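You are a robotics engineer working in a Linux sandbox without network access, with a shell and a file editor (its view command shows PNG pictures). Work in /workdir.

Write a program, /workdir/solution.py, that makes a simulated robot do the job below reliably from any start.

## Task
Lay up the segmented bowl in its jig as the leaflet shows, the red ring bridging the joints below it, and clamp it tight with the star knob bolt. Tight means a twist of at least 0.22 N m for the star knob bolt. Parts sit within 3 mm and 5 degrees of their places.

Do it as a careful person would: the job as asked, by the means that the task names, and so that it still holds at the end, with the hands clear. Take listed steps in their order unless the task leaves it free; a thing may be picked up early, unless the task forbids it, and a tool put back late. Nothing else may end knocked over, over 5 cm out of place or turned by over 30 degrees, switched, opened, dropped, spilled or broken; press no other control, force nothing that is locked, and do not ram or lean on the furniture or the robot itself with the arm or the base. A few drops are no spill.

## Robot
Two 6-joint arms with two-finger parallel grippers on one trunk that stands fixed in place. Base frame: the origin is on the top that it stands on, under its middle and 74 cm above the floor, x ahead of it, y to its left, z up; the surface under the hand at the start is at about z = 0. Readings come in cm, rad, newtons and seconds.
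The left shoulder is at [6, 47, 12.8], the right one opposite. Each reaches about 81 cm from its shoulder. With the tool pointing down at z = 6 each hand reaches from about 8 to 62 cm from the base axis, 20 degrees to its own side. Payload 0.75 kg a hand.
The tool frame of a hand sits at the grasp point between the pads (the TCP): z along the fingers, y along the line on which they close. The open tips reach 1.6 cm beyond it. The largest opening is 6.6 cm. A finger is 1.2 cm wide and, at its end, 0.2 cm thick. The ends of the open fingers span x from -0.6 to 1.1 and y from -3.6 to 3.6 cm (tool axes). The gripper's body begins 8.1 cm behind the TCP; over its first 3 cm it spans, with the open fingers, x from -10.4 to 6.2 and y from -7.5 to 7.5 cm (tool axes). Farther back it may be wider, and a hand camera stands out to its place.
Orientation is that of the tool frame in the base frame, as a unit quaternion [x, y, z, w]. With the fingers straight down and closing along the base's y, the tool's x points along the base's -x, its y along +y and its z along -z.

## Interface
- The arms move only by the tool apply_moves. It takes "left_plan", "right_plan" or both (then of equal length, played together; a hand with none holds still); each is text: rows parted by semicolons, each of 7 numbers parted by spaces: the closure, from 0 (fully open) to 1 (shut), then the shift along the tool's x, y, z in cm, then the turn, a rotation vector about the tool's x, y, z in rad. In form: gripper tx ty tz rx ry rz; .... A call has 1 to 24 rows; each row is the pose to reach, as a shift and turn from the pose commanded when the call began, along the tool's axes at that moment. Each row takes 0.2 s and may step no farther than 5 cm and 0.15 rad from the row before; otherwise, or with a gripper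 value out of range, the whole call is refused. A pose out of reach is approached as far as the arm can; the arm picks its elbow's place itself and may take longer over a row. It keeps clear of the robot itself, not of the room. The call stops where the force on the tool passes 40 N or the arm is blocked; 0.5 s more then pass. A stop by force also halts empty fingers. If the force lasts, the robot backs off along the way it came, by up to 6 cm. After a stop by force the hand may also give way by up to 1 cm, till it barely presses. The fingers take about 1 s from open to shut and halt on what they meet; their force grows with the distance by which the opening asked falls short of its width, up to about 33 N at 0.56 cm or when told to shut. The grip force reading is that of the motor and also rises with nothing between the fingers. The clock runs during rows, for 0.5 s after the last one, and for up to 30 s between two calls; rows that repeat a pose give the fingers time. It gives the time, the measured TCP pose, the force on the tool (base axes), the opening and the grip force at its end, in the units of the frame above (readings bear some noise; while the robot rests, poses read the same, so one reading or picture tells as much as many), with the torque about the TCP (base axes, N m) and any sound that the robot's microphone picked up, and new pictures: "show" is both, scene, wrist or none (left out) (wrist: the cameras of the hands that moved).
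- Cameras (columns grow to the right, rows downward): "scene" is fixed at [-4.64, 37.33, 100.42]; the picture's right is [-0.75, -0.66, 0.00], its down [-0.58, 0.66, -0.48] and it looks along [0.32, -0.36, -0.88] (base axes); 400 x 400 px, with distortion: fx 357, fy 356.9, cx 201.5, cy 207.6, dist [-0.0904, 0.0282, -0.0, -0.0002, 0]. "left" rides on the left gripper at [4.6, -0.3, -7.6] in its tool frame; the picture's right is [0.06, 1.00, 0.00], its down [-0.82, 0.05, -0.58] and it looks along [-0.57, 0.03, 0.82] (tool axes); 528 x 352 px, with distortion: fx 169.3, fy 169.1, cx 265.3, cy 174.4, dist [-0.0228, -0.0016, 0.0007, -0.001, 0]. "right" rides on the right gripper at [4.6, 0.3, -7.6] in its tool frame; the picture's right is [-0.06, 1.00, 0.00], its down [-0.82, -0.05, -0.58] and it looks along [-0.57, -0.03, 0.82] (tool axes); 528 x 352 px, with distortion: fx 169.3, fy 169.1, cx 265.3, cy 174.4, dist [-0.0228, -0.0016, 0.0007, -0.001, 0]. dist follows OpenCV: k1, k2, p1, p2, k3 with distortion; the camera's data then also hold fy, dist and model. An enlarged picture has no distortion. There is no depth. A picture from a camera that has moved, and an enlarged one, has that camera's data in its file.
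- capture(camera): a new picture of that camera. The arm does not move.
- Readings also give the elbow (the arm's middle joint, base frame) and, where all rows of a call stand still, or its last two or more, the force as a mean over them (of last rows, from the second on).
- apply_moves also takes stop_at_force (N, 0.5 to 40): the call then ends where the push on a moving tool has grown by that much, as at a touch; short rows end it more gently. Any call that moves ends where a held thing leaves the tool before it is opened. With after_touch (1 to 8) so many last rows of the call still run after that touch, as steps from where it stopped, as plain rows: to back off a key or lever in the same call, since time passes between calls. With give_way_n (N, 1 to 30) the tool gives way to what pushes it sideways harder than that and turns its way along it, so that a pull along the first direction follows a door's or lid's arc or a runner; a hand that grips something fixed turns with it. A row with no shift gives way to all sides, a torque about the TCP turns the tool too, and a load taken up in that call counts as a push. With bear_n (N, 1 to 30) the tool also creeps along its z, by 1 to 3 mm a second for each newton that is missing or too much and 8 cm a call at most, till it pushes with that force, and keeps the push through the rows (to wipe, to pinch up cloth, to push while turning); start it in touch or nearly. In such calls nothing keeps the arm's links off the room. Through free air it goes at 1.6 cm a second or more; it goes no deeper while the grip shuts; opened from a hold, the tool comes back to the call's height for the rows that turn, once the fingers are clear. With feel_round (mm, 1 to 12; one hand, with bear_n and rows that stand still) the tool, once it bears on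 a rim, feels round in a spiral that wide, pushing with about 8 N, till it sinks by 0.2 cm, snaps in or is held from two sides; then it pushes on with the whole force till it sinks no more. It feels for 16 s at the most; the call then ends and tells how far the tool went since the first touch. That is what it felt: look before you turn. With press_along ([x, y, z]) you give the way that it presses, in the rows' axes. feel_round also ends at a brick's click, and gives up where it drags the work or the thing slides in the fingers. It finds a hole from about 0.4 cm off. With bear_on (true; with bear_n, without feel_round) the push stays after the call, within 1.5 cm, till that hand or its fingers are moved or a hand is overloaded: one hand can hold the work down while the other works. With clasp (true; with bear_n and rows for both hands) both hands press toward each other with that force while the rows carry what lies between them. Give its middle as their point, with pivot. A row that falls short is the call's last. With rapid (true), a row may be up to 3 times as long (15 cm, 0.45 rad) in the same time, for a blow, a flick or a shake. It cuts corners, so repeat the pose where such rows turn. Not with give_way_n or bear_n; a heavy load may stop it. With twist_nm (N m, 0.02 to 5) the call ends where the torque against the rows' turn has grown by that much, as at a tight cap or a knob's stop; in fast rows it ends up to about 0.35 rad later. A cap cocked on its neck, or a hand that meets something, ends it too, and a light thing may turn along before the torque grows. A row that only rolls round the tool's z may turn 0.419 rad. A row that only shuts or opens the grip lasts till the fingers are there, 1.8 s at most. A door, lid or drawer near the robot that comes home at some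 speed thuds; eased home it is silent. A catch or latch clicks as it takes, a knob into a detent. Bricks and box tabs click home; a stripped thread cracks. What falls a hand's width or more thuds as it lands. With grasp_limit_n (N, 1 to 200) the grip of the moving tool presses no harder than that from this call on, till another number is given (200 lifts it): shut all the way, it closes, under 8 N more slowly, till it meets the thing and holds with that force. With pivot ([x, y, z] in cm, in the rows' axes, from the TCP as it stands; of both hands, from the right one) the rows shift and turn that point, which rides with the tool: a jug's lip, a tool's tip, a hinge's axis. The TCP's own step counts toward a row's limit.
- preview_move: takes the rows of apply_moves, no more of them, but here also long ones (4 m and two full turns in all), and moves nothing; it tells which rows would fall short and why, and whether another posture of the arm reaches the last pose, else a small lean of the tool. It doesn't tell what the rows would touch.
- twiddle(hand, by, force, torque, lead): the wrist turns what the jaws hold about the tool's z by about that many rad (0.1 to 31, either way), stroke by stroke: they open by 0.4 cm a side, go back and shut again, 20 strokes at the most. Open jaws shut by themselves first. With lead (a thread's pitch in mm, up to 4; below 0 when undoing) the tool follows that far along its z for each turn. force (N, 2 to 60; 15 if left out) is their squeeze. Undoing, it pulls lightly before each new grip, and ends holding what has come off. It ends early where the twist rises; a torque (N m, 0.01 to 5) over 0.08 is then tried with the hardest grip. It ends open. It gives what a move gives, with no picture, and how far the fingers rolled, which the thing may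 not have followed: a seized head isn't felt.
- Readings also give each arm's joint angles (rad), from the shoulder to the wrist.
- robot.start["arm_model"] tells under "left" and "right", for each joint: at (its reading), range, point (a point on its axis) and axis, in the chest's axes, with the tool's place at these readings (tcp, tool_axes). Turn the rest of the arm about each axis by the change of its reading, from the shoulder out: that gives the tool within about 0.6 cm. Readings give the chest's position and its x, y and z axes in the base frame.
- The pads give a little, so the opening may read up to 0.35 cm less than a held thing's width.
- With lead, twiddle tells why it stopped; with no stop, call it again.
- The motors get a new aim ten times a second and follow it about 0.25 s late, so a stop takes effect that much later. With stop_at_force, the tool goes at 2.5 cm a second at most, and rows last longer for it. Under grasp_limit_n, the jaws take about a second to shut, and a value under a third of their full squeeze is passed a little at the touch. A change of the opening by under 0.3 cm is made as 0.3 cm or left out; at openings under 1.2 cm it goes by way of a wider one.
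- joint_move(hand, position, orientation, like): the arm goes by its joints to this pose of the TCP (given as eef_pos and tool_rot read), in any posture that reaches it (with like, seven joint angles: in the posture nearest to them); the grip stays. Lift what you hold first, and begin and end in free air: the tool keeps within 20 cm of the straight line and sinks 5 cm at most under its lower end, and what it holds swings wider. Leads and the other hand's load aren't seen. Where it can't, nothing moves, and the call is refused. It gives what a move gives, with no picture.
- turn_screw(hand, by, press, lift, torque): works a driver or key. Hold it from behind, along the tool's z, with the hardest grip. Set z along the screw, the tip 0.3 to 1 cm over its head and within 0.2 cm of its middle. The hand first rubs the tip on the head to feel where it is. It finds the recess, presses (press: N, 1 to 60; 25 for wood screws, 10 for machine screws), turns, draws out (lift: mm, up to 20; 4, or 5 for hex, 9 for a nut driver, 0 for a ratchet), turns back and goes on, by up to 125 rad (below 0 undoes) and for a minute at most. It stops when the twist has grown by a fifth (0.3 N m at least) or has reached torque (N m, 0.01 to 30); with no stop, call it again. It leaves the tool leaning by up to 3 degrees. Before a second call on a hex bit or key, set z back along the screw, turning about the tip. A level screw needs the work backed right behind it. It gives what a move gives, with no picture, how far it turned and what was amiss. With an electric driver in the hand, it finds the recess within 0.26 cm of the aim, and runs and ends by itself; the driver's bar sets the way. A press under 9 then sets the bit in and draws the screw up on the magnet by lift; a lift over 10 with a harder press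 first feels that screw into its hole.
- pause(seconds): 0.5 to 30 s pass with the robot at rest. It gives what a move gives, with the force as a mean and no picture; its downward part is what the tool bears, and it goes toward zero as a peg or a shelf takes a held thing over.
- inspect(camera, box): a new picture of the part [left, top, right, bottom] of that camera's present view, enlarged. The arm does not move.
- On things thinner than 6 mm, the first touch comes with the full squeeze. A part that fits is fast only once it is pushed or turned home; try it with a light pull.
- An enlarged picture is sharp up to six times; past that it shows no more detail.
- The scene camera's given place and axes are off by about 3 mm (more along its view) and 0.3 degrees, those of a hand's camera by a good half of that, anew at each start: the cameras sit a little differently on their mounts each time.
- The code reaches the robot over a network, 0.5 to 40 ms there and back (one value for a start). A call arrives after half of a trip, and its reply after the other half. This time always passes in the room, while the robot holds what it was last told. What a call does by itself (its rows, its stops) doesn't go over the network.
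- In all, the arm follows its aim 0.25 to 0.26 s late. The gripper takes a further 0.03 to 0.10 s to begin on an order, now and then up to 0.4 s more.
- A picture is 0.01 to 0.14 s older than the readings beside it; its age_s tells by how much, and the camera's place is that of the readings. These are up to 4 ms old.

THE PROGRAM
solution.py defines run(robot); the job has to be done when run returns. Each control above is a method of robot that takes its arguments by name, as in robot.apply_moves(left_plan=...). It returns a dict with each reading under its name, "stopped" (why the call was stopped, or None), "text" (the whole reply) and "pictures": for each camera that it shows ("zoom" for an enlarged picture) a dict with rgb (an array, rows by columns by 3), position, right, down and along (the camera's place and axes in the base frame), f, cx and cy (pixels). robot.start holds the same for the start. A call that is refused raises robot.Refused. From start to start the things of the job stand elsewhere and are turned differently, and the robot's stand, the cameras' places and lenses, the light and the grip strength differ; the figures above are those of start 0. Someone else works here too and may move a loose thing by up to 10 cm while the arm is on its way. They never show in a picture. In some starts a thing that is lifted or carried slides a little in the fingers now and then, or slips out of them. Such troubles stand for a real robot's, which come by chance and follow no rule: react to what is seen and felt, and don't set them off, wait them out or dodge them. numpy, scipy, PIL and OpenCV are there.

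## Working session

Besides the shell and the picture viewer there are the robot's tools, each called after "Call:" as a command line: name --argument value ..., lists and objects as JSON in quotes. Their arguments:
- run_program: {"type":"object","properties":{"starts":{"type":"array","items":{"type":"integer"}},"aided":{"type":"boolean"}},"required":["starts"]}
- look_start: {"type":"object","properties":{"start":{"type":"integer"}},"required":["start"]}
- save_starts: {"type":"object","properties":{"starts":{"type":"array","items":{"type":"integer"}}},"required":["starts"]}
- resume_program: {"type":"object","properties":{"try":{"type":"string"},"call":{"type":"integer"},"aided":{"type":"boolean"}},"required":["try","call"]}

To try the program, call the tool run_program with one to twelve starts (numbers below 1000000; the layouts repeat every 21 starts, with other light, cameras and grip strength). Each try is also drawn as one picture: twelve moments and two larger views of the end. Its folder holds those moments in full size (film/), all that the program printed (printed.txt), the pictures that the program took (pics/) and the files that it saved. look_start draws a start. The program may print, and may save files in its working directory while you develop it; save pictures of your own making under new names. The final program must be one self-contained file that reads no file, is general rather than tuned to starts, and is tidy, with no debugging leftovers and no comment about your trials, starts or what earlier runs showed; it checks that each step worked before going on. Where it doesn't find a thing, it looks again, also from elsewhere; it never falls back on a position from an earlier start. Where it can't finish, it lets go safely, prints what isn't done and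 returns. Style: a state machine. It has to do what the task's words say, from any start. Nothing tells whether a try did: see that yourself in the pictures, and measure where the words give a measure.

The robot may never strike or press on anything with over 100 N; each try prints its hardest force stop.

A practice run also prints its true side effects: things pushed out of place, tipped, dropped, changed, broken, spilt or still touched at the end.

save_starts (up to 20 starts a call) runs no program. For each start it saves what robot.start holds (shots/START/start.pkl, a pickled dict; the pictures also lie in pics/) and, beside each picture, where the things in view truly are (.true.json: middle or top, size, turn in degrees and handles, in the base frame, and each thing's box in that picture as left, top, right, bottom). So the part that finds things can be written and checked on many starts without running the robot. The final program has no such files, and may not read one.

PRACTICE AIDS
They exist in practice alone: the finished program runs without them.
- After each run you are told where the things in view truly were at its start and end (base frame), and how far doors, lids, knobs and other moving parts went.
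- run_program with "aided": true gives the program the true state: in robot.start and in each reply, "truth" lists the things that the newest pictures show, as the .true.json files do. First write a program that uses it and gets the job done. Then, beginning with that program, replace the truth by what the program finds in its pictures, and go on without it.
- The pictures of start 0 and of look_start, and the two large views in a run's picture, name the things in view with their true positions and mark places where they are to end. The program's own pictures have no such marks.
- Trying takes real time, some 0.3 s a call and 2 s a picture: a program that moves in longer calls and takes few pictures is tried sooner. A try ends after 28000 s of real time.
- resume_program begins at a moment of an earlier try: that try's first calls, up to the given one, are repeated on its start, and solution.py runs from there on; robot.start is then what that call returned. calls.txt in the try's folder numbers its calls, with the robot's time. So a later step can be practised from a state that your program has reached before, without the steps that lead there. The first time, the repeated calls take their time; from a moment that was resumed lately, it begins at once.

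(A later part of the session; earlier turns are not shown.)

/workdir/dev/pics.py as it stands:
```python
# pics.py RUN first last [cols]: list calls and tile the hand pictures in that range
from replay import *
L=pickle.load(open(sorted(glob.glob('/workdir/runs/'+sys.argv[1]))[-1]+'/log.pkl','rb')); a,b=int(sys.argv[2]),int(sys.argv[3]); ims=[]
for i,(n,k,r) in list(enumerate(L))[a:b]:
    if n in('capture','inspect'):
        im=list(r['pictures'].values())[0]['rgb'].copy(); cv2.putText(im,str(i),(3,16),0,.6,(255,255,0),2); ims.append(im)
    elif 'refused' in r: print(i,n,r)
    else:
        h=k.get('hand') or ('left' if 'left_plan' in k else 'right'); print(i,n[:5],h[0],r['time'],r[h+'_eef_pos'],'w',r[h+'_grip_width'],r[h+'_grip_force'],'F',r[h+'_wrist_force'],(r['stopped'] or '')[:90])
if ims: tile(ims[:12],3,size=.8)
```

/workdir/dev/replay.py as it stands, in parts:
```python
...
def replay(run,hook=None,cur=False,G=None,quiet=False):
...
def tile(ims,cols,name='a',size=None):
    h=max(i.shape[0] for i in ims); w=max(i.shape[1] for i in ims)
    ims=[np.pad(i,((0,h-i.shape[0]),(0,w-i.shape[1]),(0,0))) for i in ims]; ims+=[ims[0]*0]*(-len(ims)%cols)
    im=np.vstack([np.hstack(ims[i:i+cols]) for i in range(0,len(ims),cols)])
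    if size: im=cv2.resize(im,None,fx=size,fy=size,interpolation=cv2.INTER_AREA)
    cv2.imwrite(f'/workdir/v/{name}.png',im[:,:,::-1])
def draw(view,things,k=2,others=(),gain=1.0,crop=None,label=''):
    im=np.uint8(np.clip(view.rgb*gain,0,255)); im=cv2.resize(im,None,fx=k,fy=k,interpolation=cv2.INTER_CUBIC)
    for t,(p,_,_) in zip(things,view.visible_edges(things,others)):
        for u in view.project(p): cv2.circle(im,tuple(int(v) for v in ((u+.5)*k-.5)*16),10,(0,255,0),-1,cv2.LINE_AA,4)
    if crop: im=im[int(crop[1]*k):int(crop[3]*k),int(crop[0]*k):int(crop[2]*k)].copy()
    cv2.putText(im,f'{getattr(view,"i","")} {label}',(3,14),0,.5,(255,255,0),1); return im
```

```bash
cd /workdir/dev && python r1.py '031*' 0 9 2>&1 | cut -c1-150 | grep -v "release" | head -150
```

```text
survey {} [('bolt', [32.0, -30.0], 0.75)]
  34 approach dark  r sup 1.00 jig 1.00 cam [ 0.85  0.37 -0.11 -0.02 -0.06  0.02] stand 1.00 seat [ 42.13 -14.89   1.  ] -63
  38 grip     dark  r w 3.3 [-0.16  0.   -1.36  0.09 -0.31 -0.05]
  40 carry    dark  r sup 0.00 jig 0.99 cam [ 0.38 -0.2  -0.3  -0.03  0.03  0.03] inhand [ 0.09 -0.16 -1.06 -0.01 -0.7  -0.26]
  48 seat     dark  r calls 8 at [ 0.71 -0.79 -0.57 -0.16  0.09 -0.12] F [2.5, 4.5, -2.4]
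  51 check    dark  r sup 0.81 jig 0.98 cam [ 0.29 -0.1  -0.04 -0.04  0.01 -0.01] off [ 0.8  -2.18 -0.44 -0.11  0.08 -0.08]
  53 approach dark  r sup 0.81 jig 0.99 cam [ 0.12  0.09 -0.01 -0.04  0.04 -0.04] stand 0.91 seat [33.2  -4.72  2.57] -90
  57 grip     dark  r w 3.3 [ 1.16  0.   -2.11 -0.01  0.13  0.17]
  59 carry    dark  r sup 0.00 jig 0.98 cam [ 0.28  0.18 -0.22  0.01 -0.01 -0.01] inhand [-1.15 -0.18 -1.5  -0.18 -0.16  0.19]
  63 seat     dark  r calls 4 at [-1.28 -0.27  3.66 -0.02  0.46  0.16] F [1.2, 3.0, 0.4]
  66 check    dark  r sup 0.98 jig 1.00 cam [-0.04  0.06  0.32 -0.06  0.03  0.03] off [ 0.49 -1.17  3.55 -0.03  0.49 -0.06]
  68 approach dark  r sup 1.00 jig 0.99 cam [ 0.13 -0.01  0.06 -0.08  0.03 -0.  ] stand 0.93 seat [33.37 -4.69  2.95] -90
  76 grip     dark  r w 3.3 [-0.25  0.    0.17  0.06 -0.31 -0.09]
  78 carry    dark  r sup 0.00 jig 0.99 cam [-0.03 -0.04 -0.12  0.    0.02  0.03] inhand [-2.17 -0.21  4.22  0.21 -0.65 -0.25]
  82 seat     dark  r calls 4 at [ 0.17 -1.18 -0.12 -0.05  0.09  0.09] F [3.4, 6.9, -1.8]
  85 check    dark  r sup 0.81 jig 0.98 cam [ 0.15  0.04  0.14  0.    0.   -0.01] off [ 0.44 -2.73 -0.02 -0.01  0.1   0.12]
  87 approach dark  r sup 0.81 jig 0.99 cam [ 0.22 -0.01  0.2   0.03 -0.01 -0.01] stand 0.93 seat [33.21 -4.69  2.61] -90
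  91 grip     dark  r w 3.3 [-0.72  0.   -0.78  0.11 -0.    0.05]
  93 carry    dark  r sup 0.00 jig 0.97 cam [ 0.04  0.1  -0.14  0.02  0.03 -0.02] inhand [-2.98 -0.19 -0.18 -0.12 -0.38  0.11]
 100 seat     dark  r calls 7 at [ 0.83 -0.25 -0.04  0.18  0.18  0.04] F [2.4, 3.7, -0.8]
 103 check    dark  r sup 1.00 jig 0.97 cam [-0.02  0.    0.12  0.01 -0.   -0.02] off [ 0.86  0.   -0.02  0.1   0.17  0.05]
 105 approach dark  r sup 0.05 jig 0.00 cam [ 0.01 -0.23  0.08 -0.03  0.01  0.  ] stand 0.25 seat [ 50.4  -43.39   1.  ] -55
 113 approach dark  r sup 1.00 jig 0.00 cam [-0.24 -0.1   0.32  0.03 -0.01 -0.01] stand 1.00 seat [ 47.78 -44.09   1.  ] 58
 118 grip     dark  r w 3.3 [-1.21  0.   -0.39  0.12 -0.16  0.04]
 120 carry    dark  r sup 0.00 jig 0.97 cam [ 0.24 -0.09  0.37  0.02  0.03  0.04] inhand [-1.58 -0.34 -0.39  0.29  0.62  0.  ]
 125 seat     dark  r calls 5 at [ 0.24  1.13  0.22 -0.07 -0.12 -0.12] F [2.2, 3.6, -0.2]
 128 check    dark  r sup 0.98 jig 0.97 cam [-0.05 -0.25  0.08 -0.03  0.03 -0.02] off [ 0.51  0.79  0.14  0.19 -0.11 -0.09]
 131 approach dark  l sup 1.00 jig 0.88 cam [2.17 1.02 0.06 0.26 0.11 0.01] stand 1.00 seat [25.19 20.35  1.  ] 17
 135 grip     dark  l w 3.3 [-0.57  0.    0.29  0.07  0.01  0.15]
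 137 carry    dark  l sup 0.00 jig 0.97 cam [ 0.15 -1.04 -0.01  0.15  0.04 -0.  ] inhand [-1.   -0.11  0.97  0.1   0.93  0.2 ]
 146 seat     dark  l calls 9 at [-0.93 -0.85  2.52  0.12 -0.03 -0.17] F [-3.4, 3.1, 3.7]
 149 check    dark  l sup 0.92 jig 0.92 cam [ 0.18 -0.2   0.08  0.1   0.07  0.01] off [-0.58  0.85  2.56  0.2  -0.05 -0.17]
 151 approach dark  l sup 0.70 jig 0.93 cam [ 0.16 -0.36  0.06 -0.   -0.01  0.03] stand 0.88 seat [40.28  2.52  2.86] 0
 158 grip     dark  l w 3.3 [-0.17  0.   -2.95 -0.02 -0.17 -0.03]
 160 carry    dark  l sup 0.00 jig 0.98 cam [-0.   -0.12 -0.01  0.03 -0.01  0.01] inhand [-3.31 -0.11  0.15  0.17  0.32  0.  ]
 168 seat     dark  l calls 8 at [ 0.49 -1.18 -0.42  0.27  0.2   0.07] F [-1.9, 3.9, 1.4]
 171 check    dark  l sup 0.95 jig 0.92 cam [ 0.17 -0.01  0.21  0.05  0.03 -0.02] off [ 0.47 -1.11 -0.46  0.1   0.04  0.44]
 173 approach dark  l sup 1.00 jig 0.88 cam [ 0.41 -0.15  0.    0.06  0.   -0.04] stand 0.99 seat [29.13 31.42  1.  ] -176
 177 grip     dark  l w 3.3 [ 0.12  0.   -0.63 -0.01 -0.16  0.06]
 179 carry    dark  l sup 0.00 jig 0.95 cam [-0.39 -0.58  0.02  0.07 -0.13 -0.1 ] inhand [-0.39 -0.03  0.34 -0.   -0.84  0.02]
 187 seat     dark  l calls 8 at [ 0.65  0.11  0.13  0.02 -0.07 -0.12] F [1.0, -3.3, -1.0]
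 190 check    dark  l sup 0.96 jig 0.90 cam [ 0.04 -0.46 -0.08  0.1  -0.03  0.06] off [ 0.76  0.33  0.07  0.   -0.05 -0.12]
 193 approach pale  l sup 1.00 jig 0.00 cam [-0.03  0.01  0.19  0.05  0.03 -0.01] stand 1.00 seat [40.56 34.76  1.  ] 94
 198 grip     pale  l w 3.3 [-1.12  0.   -1.19  0.04 -0.07 -0.05]
 200 carry    pale  l sup 0.00 jig 0.92 cam [-0.55  0.07  0.26  0.06 -0.06  0.  ] inhand [-1.13 -0.11  3.31  0.33  0.83  0.12]
 206 seat     pale  l calls 6 at [ 0.77 -0.37 -0.09  0.06 -0.11 -0.12] F [0.0, 0.0, 9.0]
 209 check    pale  l sup 0.99 jig 0.96 cam [ 0.07 -0.07  0.21  0.05  0.04 -0.04] off [ 0.51 -0.38 -0.12 -0.   -0.09 -0.06]
 211 approach pale  l sup 0.98 jig 1.00 cam [ 0.08  0.14 -0.37 -0.04 -0.    0.04] stand 1.00 seat [16.6  17.93  1.  ] -179
 216 grip     pale  l w 3.3 [-1.14  0.    0.06  0.1  -0.07 -0.04]
 218 carry    pale  l sup 0.00 jig 0.95 cam [-0.09  0.4  -0.14 -0.04 -0.01  0.02] inhand [-1.39 -0.18  0.61 -0.07  0.06 -0.1 ]
 222 seat     pale  l calls 4 at [ 0.72  0.24 -0.29 -0.04  0.2   0.04] F [1.6, -3.4, -0.1]
 225 check    pale  l sup 1.00 jig 0.97 cam [ 0.15  0.04  0.18 -0.01  0.03  0.02] off [ 0.85 -0.42 -0.19  0.08  0.19 -0.03]
 228 approach pale  r sup 1.00 jig 0.00 cam [-0.26 -0.11 -0.24  0.05  0.   -0.01] stand 1.00 seat [ 43.5  -26.16   1.  ] -163
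 232 grip     pale  r w 3.3 [ 0.12  0.   -0.09  0.07  0.17  0.11]
 234 carry    pale  r sup 0.00 jig 0.86 cam [-0.03 -0.22 -0.27 -0.01 -0.   -0.05] inhand [-0.33 -0.2   0.37 -0.02 -0.12 -0.12]
 243 seat     pale  r calls 9 at [ 1.12 -0.8   0.65  0.15  0.04  0.05] F [3.7, 5.4, -0.4]
 246 check    pale  r sup 1.00 jig 0.92 cam [ 0.04  0.09  0.37 -0.08 -0.03 -0.01] off [ 0.82 -0.66  0.47  0.04  0.05 -0.08]
 248 approach pale  r sup 1.00 jig 0.88 cam [ 0.32  0.5   0.11  0.03 -0.01  0.05] stand 0.99 seat [ 14.82 -12.9    1.  ] 138
 250 approach pale  r sup 1.00 jig 0.89 cam [ 0.01  0.14 -0.16 -0.09 -0.01  0.04] stand 1.00 seat [ 14.83 -12.9    1.  ] 138
 255 grip     pale  r w 3.3 [ 0.68  0.    0.01  0.1  -0.02  0.12]
 257 carry    pale  r sup 0.00 jig 0.97 cam [-0.22  0.04 -0.07 -0.03 -0.03  0.06] inhand [ 0.7  -0.2   0.79  0.11  0.17  0.06]
 258 seat     pale  r calls 1 at [-0.97 -0.05  0.42 -0.15 -0.07 -0.06] F [0.4, 0.2, 0.3]
 261 check    pale  r sup 1.00 jig 0.94 cam [-0.28  0.06 -0.21  0.02 -0.09  0.02] off [-0.8  -0.02 -0.   -0.    0.    0.05]
 263 approach pale  r sup 1.00 jig 0.97 cam [-0.11 -0.21 -0.15  0.01 -0.09 -0.01] stand 1.00 seat [ 31.99 -12.09   1.  ] 90
 268 grip     pale  r w 3.3 [-0.39  0.   -1.06  0.05  0.03 -0.2 ]
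 270 carry    pale  r sup 0.00 jig 0.95 cam [ 0.19 -0.03  0.16 -0.07  0.04  0.01] inhand [-0.74 -0.27 -0.82  0.2   0.16 -0.14]
 274 seat     pale  r calls 4 at [-0.35 -1.48  2.82 -0.03  0.15 -0.13] F [2.4, 4.6, 0.1]
 277 check    pale  r sup 0.79 jig 0.96 cam [-0.18  0.01  0.55 -0.01 -0.04 -0.02] off [-0.02 -1.34  2.89 -0.15  0.17 -0.75]
 279 approach pale  r sup 0.87 jig 0.97 cam [-0.26 -0.06  0.29 -0.04 -0.03  0.03] stand 0.95 seat [28.5  -2.53  2.9 ] -136
 284 grip     pale  r w 3.3 [-0.48  0.   -1.04 -0.05  0.04  0.08]
 286 carry    pale  r sup 0.00 jig 0.93 cam [-0.06  0.18  0.29 -0.03  0.07  0.02] inhand [-0.47 -0.27  1.93 -0.01  0.85 -0.02]
 292 seat     pale  r calls 6 at [ 0.92 -0.86  0.95 -0.17 -0.   -0.09] F [2.0, 4.3, 0.1]
 295 check    pale  r sup 1.00 jig 0.96 cam [-0.25  0.01  0.48 -0.01  0.01 -0.02] off [ 0.74 -0.54  0.71  0.06 -0.   -0.15]
 297 approach red   r sup 0.97 jig 0.96 cam [-0.06  0.3   0.13 -0.08 -0.02  0.02] stand 1.00 seat [ 22.33 -12.02   1.  ] -14
 301 grip     red   r w 3.1 [-1.19  0.   -1.08  0.06 -0.34  0.1 ]
 303 carry    red   r sup 0.00 jig 0.95 cam [ 0.17 -0.3  -0.02  0.05  0.09  0.06] inhand [-1.16 -0.25 -0.8  -0.19 -0.53  0.07]
 307 seat     red   r calls 4 at [ 1.09  0.23  1.61 -0.21  0.06 -0.19] F [2.1, 4.0, 0.1]
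 310 check    red   r sup 0.98 jig 0.94 cam [ 0.26 -0.17  0.33  0.03  0.08  0.03] off [ 2.57 -0.49  1.48 -0.3   0.1  -0.29]
 313 approach red   r sup 1.00 jig 0.98 cam [-0.16 -0.02  0.31 -0.05 -0.01  0.01] stand 1.00 seat [27.76 -0.09  4.73] -158
 317 grip     red   r w 3.1 [-0.43  0.    0.75 -0.03 -0.07 -0.02]
 319 carry    red   r sup 0.00 jig 0.97 cam [ 0.29 -0.05  0.12 -0.04  0.04  0.04] inhand [-0.5  -0.25  1.91  0.06  1.05 -0.06]
 325 seat     red   r calls 6 at [ 0.98 -0.13  0.57  0.04 -0.14  0.06] F [-0.5, 0.2, 0.7]
 328 check    red   r sup 0.89 jig 0.96 cam [-0.21  0.04  0.41 -0.03  0.02  0.03] off [ 0.98 -0.3   0.42  0.24 -0.14  0.2 ]
 330 approach red   r sup 1.00 jig 1.00 cam [-0.11  0.08  0.37  0.02 -0.08 -0.08] stand 1.00 seat [47.16 -2.74  1.  ] 173
 335 grip     red   r w 0.0 [-2.38  0.   -4.2   0.18 -0.4   0.05]
grip: the right arm stopped (stopped in row 6 (right hand): the held thing left the tool; the commanded pose is now the measured one)
 338 recover  red   r 
 347 approach red   r sup 1.00 jig 0.00 cam [ 0.   -0.16 -0.34 -0.01  0.   -0.01] stand 1.00 seat [ 36.67 -39.02   1.  ] -87
 351 grip     red   r w 3.1 [ 0.46  0.    0.4  -0.    0.16 -0.07]
 353 carry    red   r sup 0.00 jig 0.96 cam [ 0.08  0.11 -0.1  -0.03  0.02 -0.05] inhand [ 0.36 -0.21  1.03  0.03 -0.07 -0.24]
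 357 seat     red   r calls 4 at [ 0.03 -0.53 -0.41  0.08 -0.06 -0.1 ] F [-0.1, 0.6, 5.9]
 360 check    red   r sup 0.99 jig 0.90 cam [ 0.17  0.27  0.16 -0.03  0.    0.03] off [ 0.21 -0.75 -0.48  0.05 -0.05 -0.13]
 363 approach red   l sup 1.00 jig 1.00 cam [ 0.08  0.05 -0.05 -0.05 -0.02  0.07] stand 1.00 seat [38.07 21.74  1.  ] 25
 371 grip     red   l w 3.1 [-1.28  0.   -0.33 -0.12 -0.18 -0.03]
 372 carry    red   l inhand [-1.28  0.   -0.33 -0.12 -0.18 -0.03]
carry: the left arm stopped (stopped in row 7 (left hand): the held thing left the tool; the commanded pose is now the measured one)
 375 recover  red   l 
 383 approach red   l sup 1.00 jig 0.99 cam [-0.59  0.03  0.06  0.03 -0.03  0.01] stand 1.00 tip [40.15 20.46  1.69] 11
 389 grip     red   l w 1.89 [-0.64  0.   -1.35  0.12  0.02 -0.11]
 390 carry    red   l inhand [-0.64  0.   -1.35  0.12  0.02 -0.11]
carry: the left arm stopped (stopped in row 23 (left hand): the held thing left the tool; the commanded pose is now the measured one)
 393 recover  red   l 
 401 approach red   l sup 1.00 jig 0.96 cam [ 0.11  0.45  0.16 -0.03  0.03 -0.02] stand 1.00 tip [37.57 17.22  1.74] -31
 405 grip     red   l w 1.89 [-0.89  0.   -0.79 -0.   -0.03 -0.06]
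 407 carry    red   l sup 0.00 jig 0.91 cam [-0.27  0.08  0.04  0.13  0.04  0.09] inhand [-1.55 -0.16  1.01 -0.04  1.69  0.17]
 408 seat     red   l calls 1 at [ 0.5  -1.48 -0.39 -0.12 -0.09 -0.27] F [0.2, 0.3, 1.6]
seat: the left arm stopped (stopped in row 5 (left hand): the held thing left the tool; the commanded pose is now the measured one)
 411 recover  red   l 
 419 approach red   l sup 1.00 jig 0.98 cam [ 0.06  0.29  0.08 -0.04  0.01 -0.04] stand 1.00 tip [36.81 16.07  1.6 ] -128
 423 grip     red   l w 1.92 [ 0.16  0.   -1.02 -0.12 -0.14  0.04]
 426 carry    red   l sup 0.00 jig 0.92 cam [-0.1   0.23 -0.   -0.05 -0.02 -0.06] inhand [-0.22 -0.17 -0.14  0.01  0.13 -0.34]
 427 seat     red   l calls 1 at [ 0.88 -1.4  -0.54 -0.19  0.16 -0.1 ] F [-0.3, 1.0, 1.7]
 430 check    red   l sup 0.47 jig 0.90 cam [ 0.06  0.2   0.01 -0.02 -0.01  0.05] off [ -2.68  -2.11 -17.37  -0.84 -45.     2.03]
 433 approach red   l sup 1.00 jig 0.88 cam [ 0.08 -0.08 -0.14  0.01 -0.01  0.02] stand 1.00 seat [42.13 18.87  1.  ] -148
 438 grip     red   l w 3.1 [-0.66  0.   -0.64  0.05 -0.14 -0.03]
 440 carry    red   l sup 0.00 jig 0.96 cam [ 0.54 -0.12  0.04  0.06  0.1   0.07] inhand [-1.31 -0.12  0.14 -0.02 -1.13  0.22]
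 447 seat     red   l calls 7 at [-0.1  -1.48  5.79 -0.16  0.15  0.14] F [-1.3, 0.3, -1.2]
seat: the left arm does not come to rest where it should
 448 recover  red   l 
 451 carry    red   l sup 0.00 jig 0.94 cam [-0.44  0.09 -0.13  0.    0.   -0.02] inhand [-1.21 -0.04 -0.07 -0.13 -0.42  0.2 ]
 452 seat     red   l calls 1 at [-0.26  0.97 -0.5  -0.03 -0.06 -0.13] F [0.3, -0.1, 7.7]
 455 check    red   l sup 0.95 jig 0.95 cam [-0.06 -0.04 -0.18  0.02 -0.01  0.07] off [-0.25  1.13  0.    0.   -0.   -0.28]
 457 approach red   l sup 1.00 jig 0.89 cam [-0.06 -0.22 -0.06  0.03 -0.02  0.04] stand 1.00 seat [41.12 14.96  1.  ] -120
 461 grip     red   l w 3.1 [ 0.53  0.   -1.85 -0.   -0.19  0.08]
 463 carry    red   l sup 0.00 jig 0.98 cam [ 0.46 -0.23 -0.15 -0.02  0.08  0.02] inhand [ 0.18 -0.02 -1.29  0.01 -0.33 -0.17]
 474 seat     red   l calls 11 at [ 1.23 -0.66  0.52 -0.02 -0.06 -0.15] F [0.9, -1.5, 1.0]
 477 check    red   l sup 1.00 jig 0.98 cam [ 0.14 -0.23 -0.04 -0.03 -0.   -0.02] off [ 1.23 -0.72  0.34 -0.03 -0.07 -0.5 ]
 479 approach red   l sup 1.00 jig 0.91 cam [ 0.09 -0.09  0.21 -0.03 -0.01  0.02] stand 1.00 seat [47.66 10.52  1.  ] 155
 483 grip     red   l w 3.1 [ 0.48  0.   -0.63  0.01  0.04  0.05]
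 485 carry    red   l sup 0.00 jig 0.96 cam [-0.21 -0.01 -0.09 -0.03 -0.09 -0.01] inhand [ 0.08 -0.04 -0.31 -0.02  0.65  0.06]
 496 seat     red   l calls 11 at [ 0.68  0.19 -0.21  0.06 -0.01  0.03] F [-0.1, -0.7, 4.2]
 499 check    red   l sup 1.00 jig 0.93 cam [-0.16  0.14 -0.16 -0.01 -0.03  0.02] off [ 0.57  0.37 -0.27 -0.25 -0.17 -0.2 ]
 501 approach red   l sup 1.00 jig 0.00 cam [-0.01  0.05  0.06 -0.    0.    0.  ] stand 1.00 seat [11.2  25.32  1.  ] -92
 505 grip     red   l w 3.1 [-1.48  0.   -0.39 -0.05 -0.16 -0.05]
 507 carry    red   l sup 0.00 jig 0.95 cam [-0.02  0.06  0.01 -0.03  0.02  0.03] inhand [-1.23 -0.03  0.31 -0.19  0.04  0.15]
 511 seat     red   l calls 4 at [ 0.2   0.67 -0.35 -0.03 -0.01  0.05] F [-0.3, -2.7, 9.3]
 514 check    red   l sup 1.00 jig 0.99 cam [ 0.03 -0.05  0.19 -0.02  0.02  0.03] off [ 0.42  0.31 -0.43 -0.04  0.01 -0.16]
 516 approach red   l sup 1.00 jig 1.00 cam [ 0.09 -0.04  0.02  0.01  0.    0.03] stand 1.00 seat [50.   35.37  1.  ] 10
 521 grip     red   l w 3.1 [ 1.31  0.   -0.29  0.03  0.07 -0.05]
 523 carry    red   l sup 0.00 jig 0.97 cam [-0.02  0.32 -0.11 -0.07  0.   -0.01] inhand [ 0.68 -0.08  0.28  0.25 -0.96 -0.12]
 528 seat     red   l calls 5 at [ 0.19 -0.38 -0.22  0.07  0.01  0.2 ] F [-0.8, 0.7, 1.8]
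 531 check    red   l sup 0.98 jig 0.97 cam [ 0.11 -0.09  0.4  -0.06  0.05  0.1 ] off [-0.19  0.08 -0.31  0.02 -0.08  0.03]
 534 approach red   r sup 1.00 jig 0.00 cam [-0.09  0.2  -0.21  0.    0.01 -0.02] stand 1.00 seat [ 58.15 -25.31   1.  ] 25
 538 grip     red   r w 3.1 [-0.21  0.   -4.   -0.19 -0.02  0.02]
 541 carry    red   r sup 0.00 jig 0.96 cam [ 0.34 -0.32  0.16  0.03  0.04 -0.05] inhand [-0.6  -0.24 -1.74 -0.05  0.35 -0.04]
 549 seat     red   r calls 8 at [ 0.87 -0.57 -0.13 -0.2  -0.1   0.07] F [-0.5, 0.5, 5.1]
 552 check    red   r sup 1.00 jig 0.99 cam [-0.06 -0.09  0.23  0.02 -0.02  0.03] off [ 0.76 -0.55 -0.13 -0.21 -0.1   0.19]
 555 approach red   l sup 1.00 jig 1.00 cam [-0.1   0.05 -0.37 -0.02 -0.05 -0.02] stand 1.00 seat [47.82 -2.31  1.  ] -151
 559 grip     red   l w 3.1 [ 3.29  0.   -0.37  0.12  0.71  0.02]
 561 carry    red   l sup 0.00 jig 0.89 cam [-0.1   0.38 -0.42  0.02  0.04  0.02] inhand [-0.05 -0.14  0.44  0.24 -0.11  0.02]
```

View /workdir/runs/031_start51/film.png

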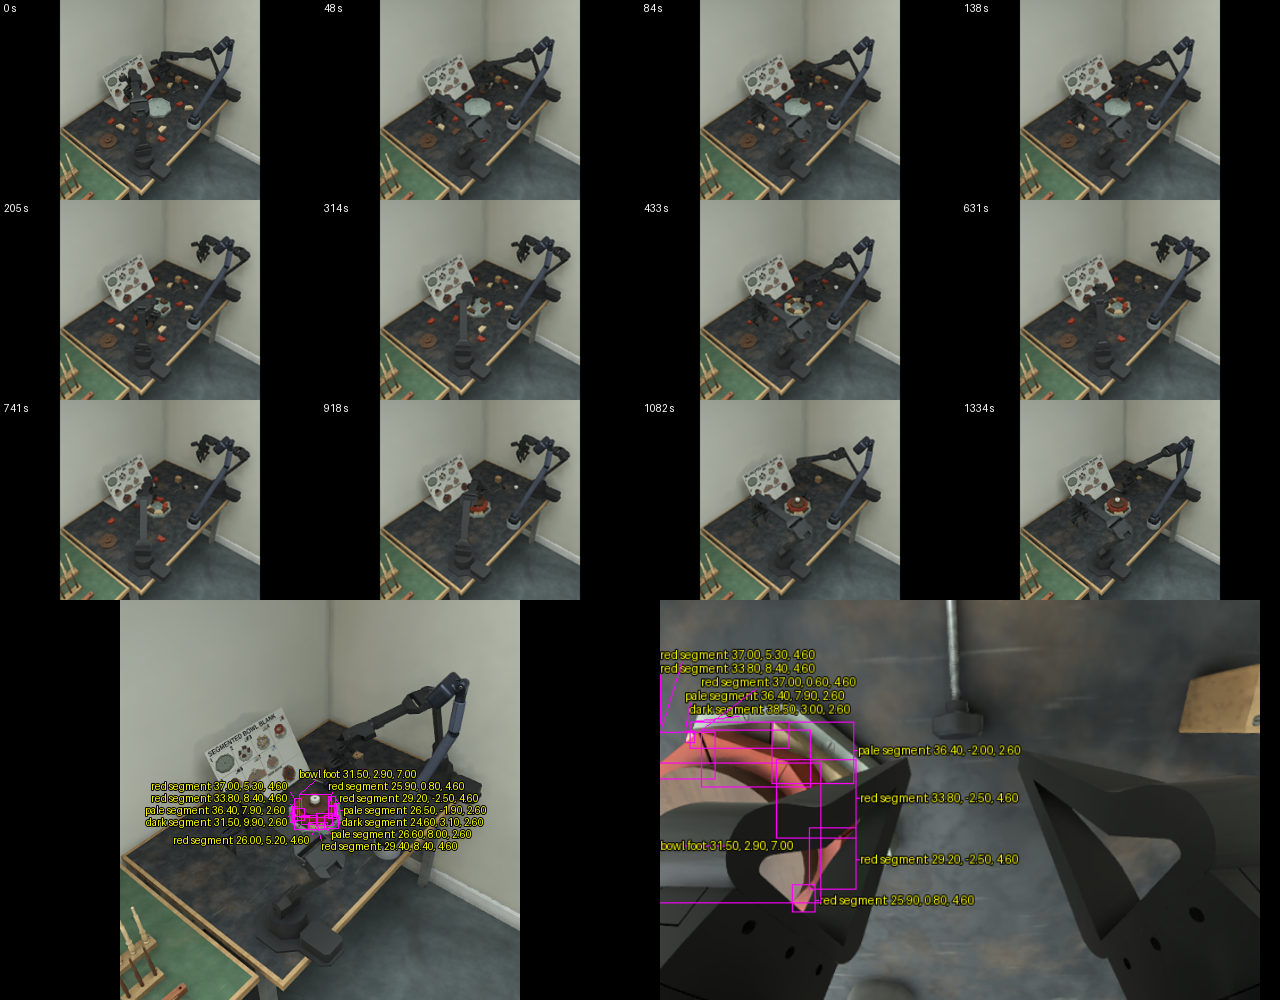

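```bash
cd /workdir/dev && python r1.py '031*' 0 9 2>&1 | cut -c1-150 | grep -v "release" > /tmp/r.txt; tail -n +151 /tmp/r.txt; python pics.py '031*' 690 776 | cut -c1-130
```

```text
 569 seat     red   l calls 8 at [-0.16 -0.43 -0.44 -0.03  0.04 -0.  ] F [1.2, -0.5, 3.0]
 572 check    red   l sup 1.00 jig 0.94 cam [-0.09  0.08  0.07 -0.01 -0.01 -0.  ] off [-0.4  -0.19 -0.45 -0.35  0.05  0.63]
 574 approach foot  l sup 1.00 jig 0.00 cam [ 0.02 -0.03  0.17  0.02  0.01 -0.  ] stand 0.87 seat [37.85 49.64 -0.  ] -1
 579 grip     foot  l w 4.48 [-0.96  0.    0.7  -0.11 -0.05 -0.07]
 581 carry    foot  l sup 0.00 jig 0.93 cam [-0.42  0.03 -0.27  0.04 -0.03  0.  ] inhand [-0.62  0.03  0.65 -0.26 -0.58 -0.06]
 587 seat     foot  l calls 6 at [ 0.13 -0.17 -0.11 -0.01  0.17  0.07] F [0.1, -0.6, 0.8]
 590 check    foot  l sup 0.99 jig 0.97 cam [-0.39 -0.06  0.13  0.04 -0.1   0.  ] off [ 0.73 -0.37 -0.38  0.11 -0.06  0.27]
 593 approach spacerr sup 1.00 jig 0.00 cam [ 0.03  0.12 -0.41 -0.01  0.07 -0.01] stand 1.00 seat [ 24.62 -39.06  -0.  ] -0
 597 grip     spacerr w 3.26 [-1.23  0.   -1.86 -0.02 -0.27  0.08]
 600 carry    spacerr sup 0.00 jig 0.99 cam [-0.17 -0.02  0.07  0.   -0.07 -0.01] inhand [-1.34 -0.16  0.14 -0.14 -0.27  0.06]
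 606 seat     spacerr calls 6 at [-0.39  0.02 -1.13  0.04  0.14  0.02] F [2.7, 6.8, 0.1]
 609 check    spacerr sup 1.00 jig 1.00 cam [-0.2  -0.18  0.24 -0.   -0.01 -0.  ] off [-0.27  0.01 -1.06  0.03  0.15  0.07]
 611 approach bolt  r sup 0.71 jig 1.00 cam [-0.01  0.29  0.16  0.08  0.04  0.06] stand 0.75 seat [ 32.35 -31.09   1.85] 70
 615 grip     bolt  r w 3.94 [ 0.78  0.   -0.77  0.04  0.03 -0.04]
 615 carry    bolt  r inhand [ 0.78  0.   -0.77  0.04  0.03 -0.04]
 620 aim_bolt bolt  r 
 631 insert_boltbolt  r 
insert_bolt: the right arm does not come to rest where it should
 632 recover  bolt  r 
 635 carry    bolt  r sup 0.00 jig 0.92 cam [ 0.42  0.14  0.18 -0.01  0.01 -0.02] inhand [-3.35 -0.25 -1.6  -0.09  1.79 -0.31]
 636 seat     bolt  r calls 1 at [ 2.44 -0.87 -1.26  0.23 -0.2   0.26] F [1.3, 0.1, 8.7]
 639 check    bolt  r sup 0.61 jig 1.00 cam [ 0.09 -0.    0.24 -0.05  0.01 -0.02] off [-0.13 -0.17  0.96 -0.25  0.   -0.03]
 641 approach bolt  r sup 0.61 jig 1.00 cam [ 0.18  0.12  0.42 -0.05  0.01  0.06] stand 0.89 seat [ 38.45 -12.16   1.85] 176
 649 approach bolt  r sup 0.49 jig 1.00 cam [ 0.18 -0.05  0.26 -0.02 -0.01  0.  ] stand 0.61 seat [ 38.56 -12.25   1.85] -179
 657 approach bolt  r sup 0.45 jig 1.00 cam [-0.62 -0.28 -0.12  0.04 -0.01 -0.02] stand 0.49 slide [ 38.43 -10.56   1.85] 82
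 666 approach bolt  r sup 0.45 jig 0.99 cam [ 0.32  0.16  0.32  0.   -0.01 -0.03] stand 0.86 seat [ 38.52 -11.97   1.85] 180
 674 approach bolt  r sup 0.43 jig 1.00 cam [ 0.68  0.06  0.57  0.   -0.01  0.07] stand 0.52 seat [ 38.2  -12.11   1.85] -178
 682 approach bolt  r sup 0.41 jig 0.99 cam [-0.12  0.06 -0.03 -0.04  0.02 -0.  ] stand 0.70 seat [ 38.51 -12.36   1.85] 175
 690 approach bolt  r sup 0.36 jig 1.00 cam [ 0.52  0.19  0.41 -0.01 -0.03  0.04] stand 0.53 seat [ 38.78 -11.97   1.85] 179
 699 approach bolt  r sup 0.76 jig 0.90 cam [-0.19 -0.52 -0.29  0.01 -0.01  0.02] stand 0.13 carry [ 38.1  -12.02   1.82] -90
 703 grip     bolt  r w 3.78 [-1.52  0.   -0.89  0.02 -0.24 -0.18]
 705 carry    bolt  r sup 0.00 jig 0.84 cam [-0.2  -0.19 -0.72 -0.01 -0.03  0.01] inhand [ 0.15 -0.45 -1.68 -0.02  0.73  0.27]
 706 seat     bolt  r calls 1 at [ 1.29 -0.87 -0.82  0.36 -0.15 -0.04] F [-0.1, 0.2, 10.0]
 709 check    bolt  r sup 0.62 jig 0.81 cam [-0.13 -0.17 -0.54  0.01 -0.02 -0.01] off [ 0.07 13.59 -0.51 -0.4   0.   -0.05]
 718 approach bolt  r sup 0.47 jig 0.90 cam [ 0.09  0.21 -0.33  0.01 -0.03  0.01] stand 0.88 seat [ 41.08 -12.21   1.85] -151
 726 approach bolt  r sup 0.51 jig 0.88 cam [ 0.19  0.21 -0.26  0.01 -0.01  0.  ] stand 0.90 seat [ 41.06 -12.22   1.85] -151
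 734 approach bolt  r sup 0.43 jig 0.82 cam [-0.09  0.23 -0.32  0.01 -0.03  0.04] stand 0.80 seat [ 41.64 -12.08   1.85] -152
 743 approach bolt  r sup 0.76 jig 0.84 cam [-0.35 -0.2  -0.4   0.03 -0.02  0.03] stand 0.38 carry [ 41.08 -12.32   1.81] -69
 747 grip     bolt  r w 3.81 [-1.22  0.   -1.2  -0.02  0.06  0.05]
 749 carry    bolt  r sup 0.00 jig 0.96 cam [ 0.11 -0.33 -0.06 -0.   -0.03  0.04] inhand [-1.72 -0.37  0.38 -0.1  -0.71  0.64]
 750 seat     bolt  r calls 1 at [-0.44 -1.47 -0.23  0.1   0.05  0.2 ] F [-0.1, -0.1, 0.9]
 753 check    bolt  r sup 0.73 jig 0.87 cam [-0.2  -0.16 -0.34  0.02 -0.02 -0.01] off [ 0.15  7.19 -1.11  1.58 -0.    0.21]
 762 approach bolt  r sup 0.65 jig 0.82 cam [-0.12 -0.29 -0.44  0.05 -0.03  0.04] stand 0.31 carry [ 40.9  -12.06   1.89] -29
 769 grip     bolt  r w 3.94 [-0.05  0.    0.47  0.06  0.01 -0.  ]
 772 carry    bolt  r sup 0.00 jig 1.00 cam [ 0.13  0.27  0.43  0.02  0.   -0.02] inhand [-0.41 -0.45  6.13 -0.11 -2.34  0.4 ]
 773 seat     bolt  r calls 1 at [-0.94 -0.52  0.44  0.12  0.23 -0.19] F [1.3, 0.6, 0.0]
 775 check    bolt  r off [-0.09 -0.46  0.63  0.09 -0.    0.01]
END log ends
691 apply r 1151.0 [38.38, -12.5, 14.25] w 6.59 0.1 F [3.8, 3.7, 0.3] 
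693 apply r 1154.5 [36.15, -8.77, 14.33] w 6.59 0.2 F [-2.7, -2.9, -1.1] 
695 apply r 1158.0 [28.54, -10.93, 11.84] w 6.59 0.1 F [1.1, 4.0, -0.8] 
697 apply r 1169.4 [36.48, -12.81, 8.95] w 5.6 0.0 F [-2.1, -1.0, 0.3] 
698 apply r 1170.3 [36.51, -12.75, 9.0] w 5.6 0.1 F [-2.0, -2.3, 0.1] 
700 apply r 1172.3 [36.42, -11.98, 4.52] w 5.6 0.1 F [0.9, -0.3, 1.4] 
701 apply r 1173.7 [36.39, -11.57, 2.13] w 5.6 0.1 F [-0.8, 0.3, 1.3] 
702 apply r 1175.3 [36.37, -11.49, 2.03] w 3.78 21.2 F [-0.9, -0.6, 2.9] 
703 apply r 1177.0 [36.61, -11.46, 6.92] w 3.78 20.8 F [0.0, 0.1, -2.1] 
704 apply r 1179.2 [39.54, -11.52, 5.51] w 3.78 21.1 F [-2.9, -3.3, -0.1] 
706 apply r 1181.2 [39.36, -11.22, 2.22] w 3.78 20.9 F [-0.1, 0.2, 10.0] 
707 apply r 1183.0 [39.41, -11.24, 2.24] w 5.57 0.1 F [1.9, 1.1, 0.0] 
708 apply r 1184.9 [39.27, -11.21, 9.17] w 5.57 0.0 F [0.1, 0.5, -2.5] 
710 apply r 1191.1 [41.66, -12.63, 14.37] w 6.56 0.1 F [-3.6, -4.1, -1.7] 
711 apply r 1191.8 [41.76, -12.64, 14.44] w 6.56 0.1 F [-3.7, -3.1, -1.7] 
713 apply r 1195.7 [34.26, -5.93, 11.76] w 6.56 0.1 F [-0.6, -0.7, 0.3] 
715 apply r 1198.9 [35.29, -15.39, 13.65] w 6.56 0.1 F [2.2, 2.2, 0.4] 
717 apply r 1209.0 [41.78, -10.75, 9.22] w 5.57 0.1 F [-4.4, -3.9, -1.4] 
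719 apply r 1211.8 [38.47, -8.75, 14.32] w 6.56 0.0 F [4.1, 4.4, -0.2] 
721 apply r 1215.3 [31.05, -10.72, 11.93] w 6.56 0.0 F [1.9, 3.5, 0.2] 
723 apply r 1219.8 [43.11, -14.57, 13.43] w 6.56 0.1 F [-3.6, -2.6, -0.3] 
725 apply r 1230.5 [41.82, -10.51, 9.09] w 5.57 0.1 F [-4.3, -3.8, -0.9] 
727 apply r 1233.5 [34.73, -7.93, 13.58] w 6.56 0.1 F [2.9, 5.2, 0.8] 
729 apply r 1237.4 [34.82, -14.56, 13.48] w 6.56 0.0 F [3.1, 2.1, 0.0] 
731 apply r 1241.1 [41.14, -11.63, 14.4] w 6.56 0.1 F [-3.7, -3.5, -1.9] 
733 apply r 1250.9 [40.16, -12.19, 9.23] w 5.57 0.1 F [-0.3, 1.8, 1.1] 
735 apply r 1254.9 [31.4, -11.14, 11.98] w 6.56 0.1 F [0.8, 3.5, -0.5] 
737 apply r 1258.4 [38.7, -16.49, 13.43] w 6.56 0.0 F [-1.0, -1.4, -0.8] 
739 apply r 1261.9 [38.94, -8.65, 14.38] w 6.56 0.1 F [-4.0, -4.6, -2.3] 
741 apply r 1273.5 [39.81, -12.08, 9.1] w 5.57 0.1 F [3.1, 3.8, 0.2] 
742 apply r 1274.4 [39.79, -12.11, 9.09] w 5.57 0.1 F [1.9, 2.5, -0.4] 
744 apply r 1276.4 [39.59, -11.94, 4.68] w 5.57 0.1 F [1.0, 0.3, 1.3] 
745 apply r 1278.0 [39.51, -11.78, 2.09] w 5.57 0.1 F [0.5, 1.3, 1.0] 
746 apply r 1279.6 [39.49, -11.77, 2.04] w 3.81 21.0 F [-1.2, 0.3, 3.9] 
747 apply r 1281.3 [39.42, -11.64, 6.85] w 3.81 21.2 F [0.6, 0.2, -2.6] 
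748 apply r 1283.3 [39.33, -11.28, 5.47] w 3.81 20.8 F [-1.9, -2.0, -1.7] 
750 apply r 1285.3 [39.23, -11.23, 2.2] w 3.81 21.3 F [-0.1, -0.1, 0.9] 
751 apply r 1286.2 [39.22, -11.24, 2.17] w 5.6 0.1 F [-0.7, 0.2, 0.4] 
752 apply r 1288.0 [39.31, -11.29, 8.96] w 5.6 0.0 F [0.0, 0.5, -1.6] 
754 apply r 1290.8 [40.23, -17.4, 13.28] w 6.59 0.1 F [3.3, 2.4, -0.2] 
756 apply r 1296.7 [41.48, -11.62, 14.44] w 6.59 0.1 F [-3.4, -4.1, -1.7] 
758 apply r 1299.7 [34.98, -8.05, 13.41] w 6.59 0.1 F [2.9, 4.8, 0.7] 
760 apply r 1311.2 [41.37, -10.91, 8.91] w 5.6 0.1 F [-4.5, -3.2, -1.6] 
761 apply r 1312.0 [41.37, -10.9, 8.91] w 5.6 0.0 F [-4.3, -4.2, -0.3] 
763 apply r 1314.0 [40.19, -11.22, 4.43] w 5.6 0.1 F [4.8, 3.8, -1.2] 
764 apply r 1315.3 [40.14, -11.19, 4.47] w 5.6 0.0 F [3.4, 2.5, -1.9] 
765 apply r 1316.7 [40.11, -11.15, 4.68] w 5.6 0.2 F [-3.5, -3.5, -0.2] 
766 apply r 1318.0 [40.24, -11.19, 4.67] w 5.6 0.0 F [-4.3, -2.8, 0.3] 
767 apply r 1319.5 [39.69, -11.32, 2.3] w 5.6 0.1 F [0.6, 0.2, 0.7] 
768 apply r 1321.2 [39.62, -11.27, 2.29] w 3.94 20.8 F [2.0, 1.0, 6.6] 
769 apply r 1322.7 [39.63, -11.23, 7.02] w 3.94 21.2 F [1.8, 1.3, -2.5] 
770 apply r 1328.1 [38.65, -14.31, 5.85] w 3.94 20.8 F [2.8, 3.2, -1.0] 
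771 apply r 1328.9 [38.62, -14.26, 5.87] w 3.94 21.2 F [2.7, 2.0, -0.9] 
773 apply r 1330.9 [38.42, -14.39, 2.75] w 3.94 21.3 F [1.3, 0.6, 0.0] 
774 apply r 1331.9 [38.42, -14.38, 2.72] w 5.63 0.2 F [-0.1, 1.2, 1.8] 
775 apply r 1333.6 [36.41, -14.66, 9.56] w 5.63 0.1 F [1.2, 0.0, -1.2] 
```

```bash
cd /workdir/dev && python pics.py '031*' 611 637 | cut -c1-130; cat > t54.py <<'E'
from replay import *
G={}; ims=[]; keep={}
def hook(J,n,i0):
    if J.R.i>605 and n in('approach','aim_bolt','check','carry') and J.views[-1].i>i0:
        v=J.views[-1]; t=J.move.thing
        ims.append(draw(v,[t],2,crop=(130,20,400,240) if n!='aim_bolt' else None,label=n,gain=1.8)[:440,:540] if n!='aim_bolt' else cv2.resize(draw(v,[t],1,label=n,gain=1.5),(540,440)))
J=replay(sys.argv[1],hook,G=G,quiet=True)
tile(ims[1:10],3,size=.9)
E
python t54.py '031*'
```

```text
612 apply r 967.4 [30.22, -31.09, 4.75] w 5.54 0.0 F [-0.2, 0.1, 1.8] 
613 apply r 968.9 [30.31, -30.41, 2.32] w 5.54 0.1 F [-0.3, -0.1, 0.9] 
614 apply r 970.6 [30.28, -30.37, 2.28] w 3.94 21.1 F [-0.5, -1.5, 3.8] 
615 apply r 972.3 [30.27, -30.52, 7.24] w 3.94 21.2 F [0.3, 0.0, -1.3] 
616 apply r 977.7 [31.37, 2.52, 21.86] w 3.94 20.8 F [-2.7, -2.0, -0.2] 
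618 apply r 979.7 [31.54, 2.62, 20.87] w 3.94 20.7 F [1.1, 0.6, 1.2] 
619 apply r 981.0 [31.59, 2.56, 21.13] w 3.94 21.0 F [-0.3, 0.2, -2.4] 
621 apply r 982.8 [31.61, 2.56, 20.23] w 3.94 21.0 F [0.4, -0.4, 1.6] 
622 apply r 984.1 [31.7, 2.59, 20.16] w 3.94 21.1 F [-4.3, -1.8, -0.7] 
623 apply r 985.4 [31.69, 2.6, 20.4] w 3.94 20.8 F [2.0, 1.3, -1.1] 
624 apply r 986.8 [31.59, 2.48, 20.39] w 3.94 21.0 F [2.7, 2.5, -1.2] 
625 apply r 988.1 [31.59, 2.48, 20.42] w 3.94 20.4 F [4.2, 3.2, -0.4] 
626 apply r 989.4 [31.43, 2.49, 19.39] w 3.94 21.1 F [0.3, -0.4, 0.5] 
627 apply r 990.8 [31.44, 2.49, 18.84] w 3.94 21.0 F [0.4, 0.2, -0.3] 
628 apply r 992.1 [31.52, 2.34, 18.85] w 3.94 20.9 F [-0.6, 0.3, 0.7] 
629 apply r 993.4 [31.49, 2.48, 18.75] w 3.94 21.2 F [-2.6, -2.1, -1.1] 
630 apply r 994.8 [31.52, 2.5, 18.72] w 3.94 20.8 F [3.9, 3.1, -1.2] 
631 apply r 996.1 [31.6, 2.4, 18.99] w 3.94 20.6 F [2.2, 1.8, -1.8] 
632 apply r 997.6 [31.7, 2.34, 21.3] w 3.94 21.0 F [1.0, 1.4, -2.4] 
633 apply r 1003.1 [31.75, -3.89, 14.8] w 3.94 20.9 F [-2.2, -1.2, -0.8] 
634 apply r 1007.5 [36.12, -11.42, 5.48] w 3.94 20.8 F [-1.0, -1.3, 0.2] 
636 apply r 1009.5 [36.28, -11.41, 2.27] w 3.94 20.5 F [1.3, 0.1, 8.7] 
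END log ends
```

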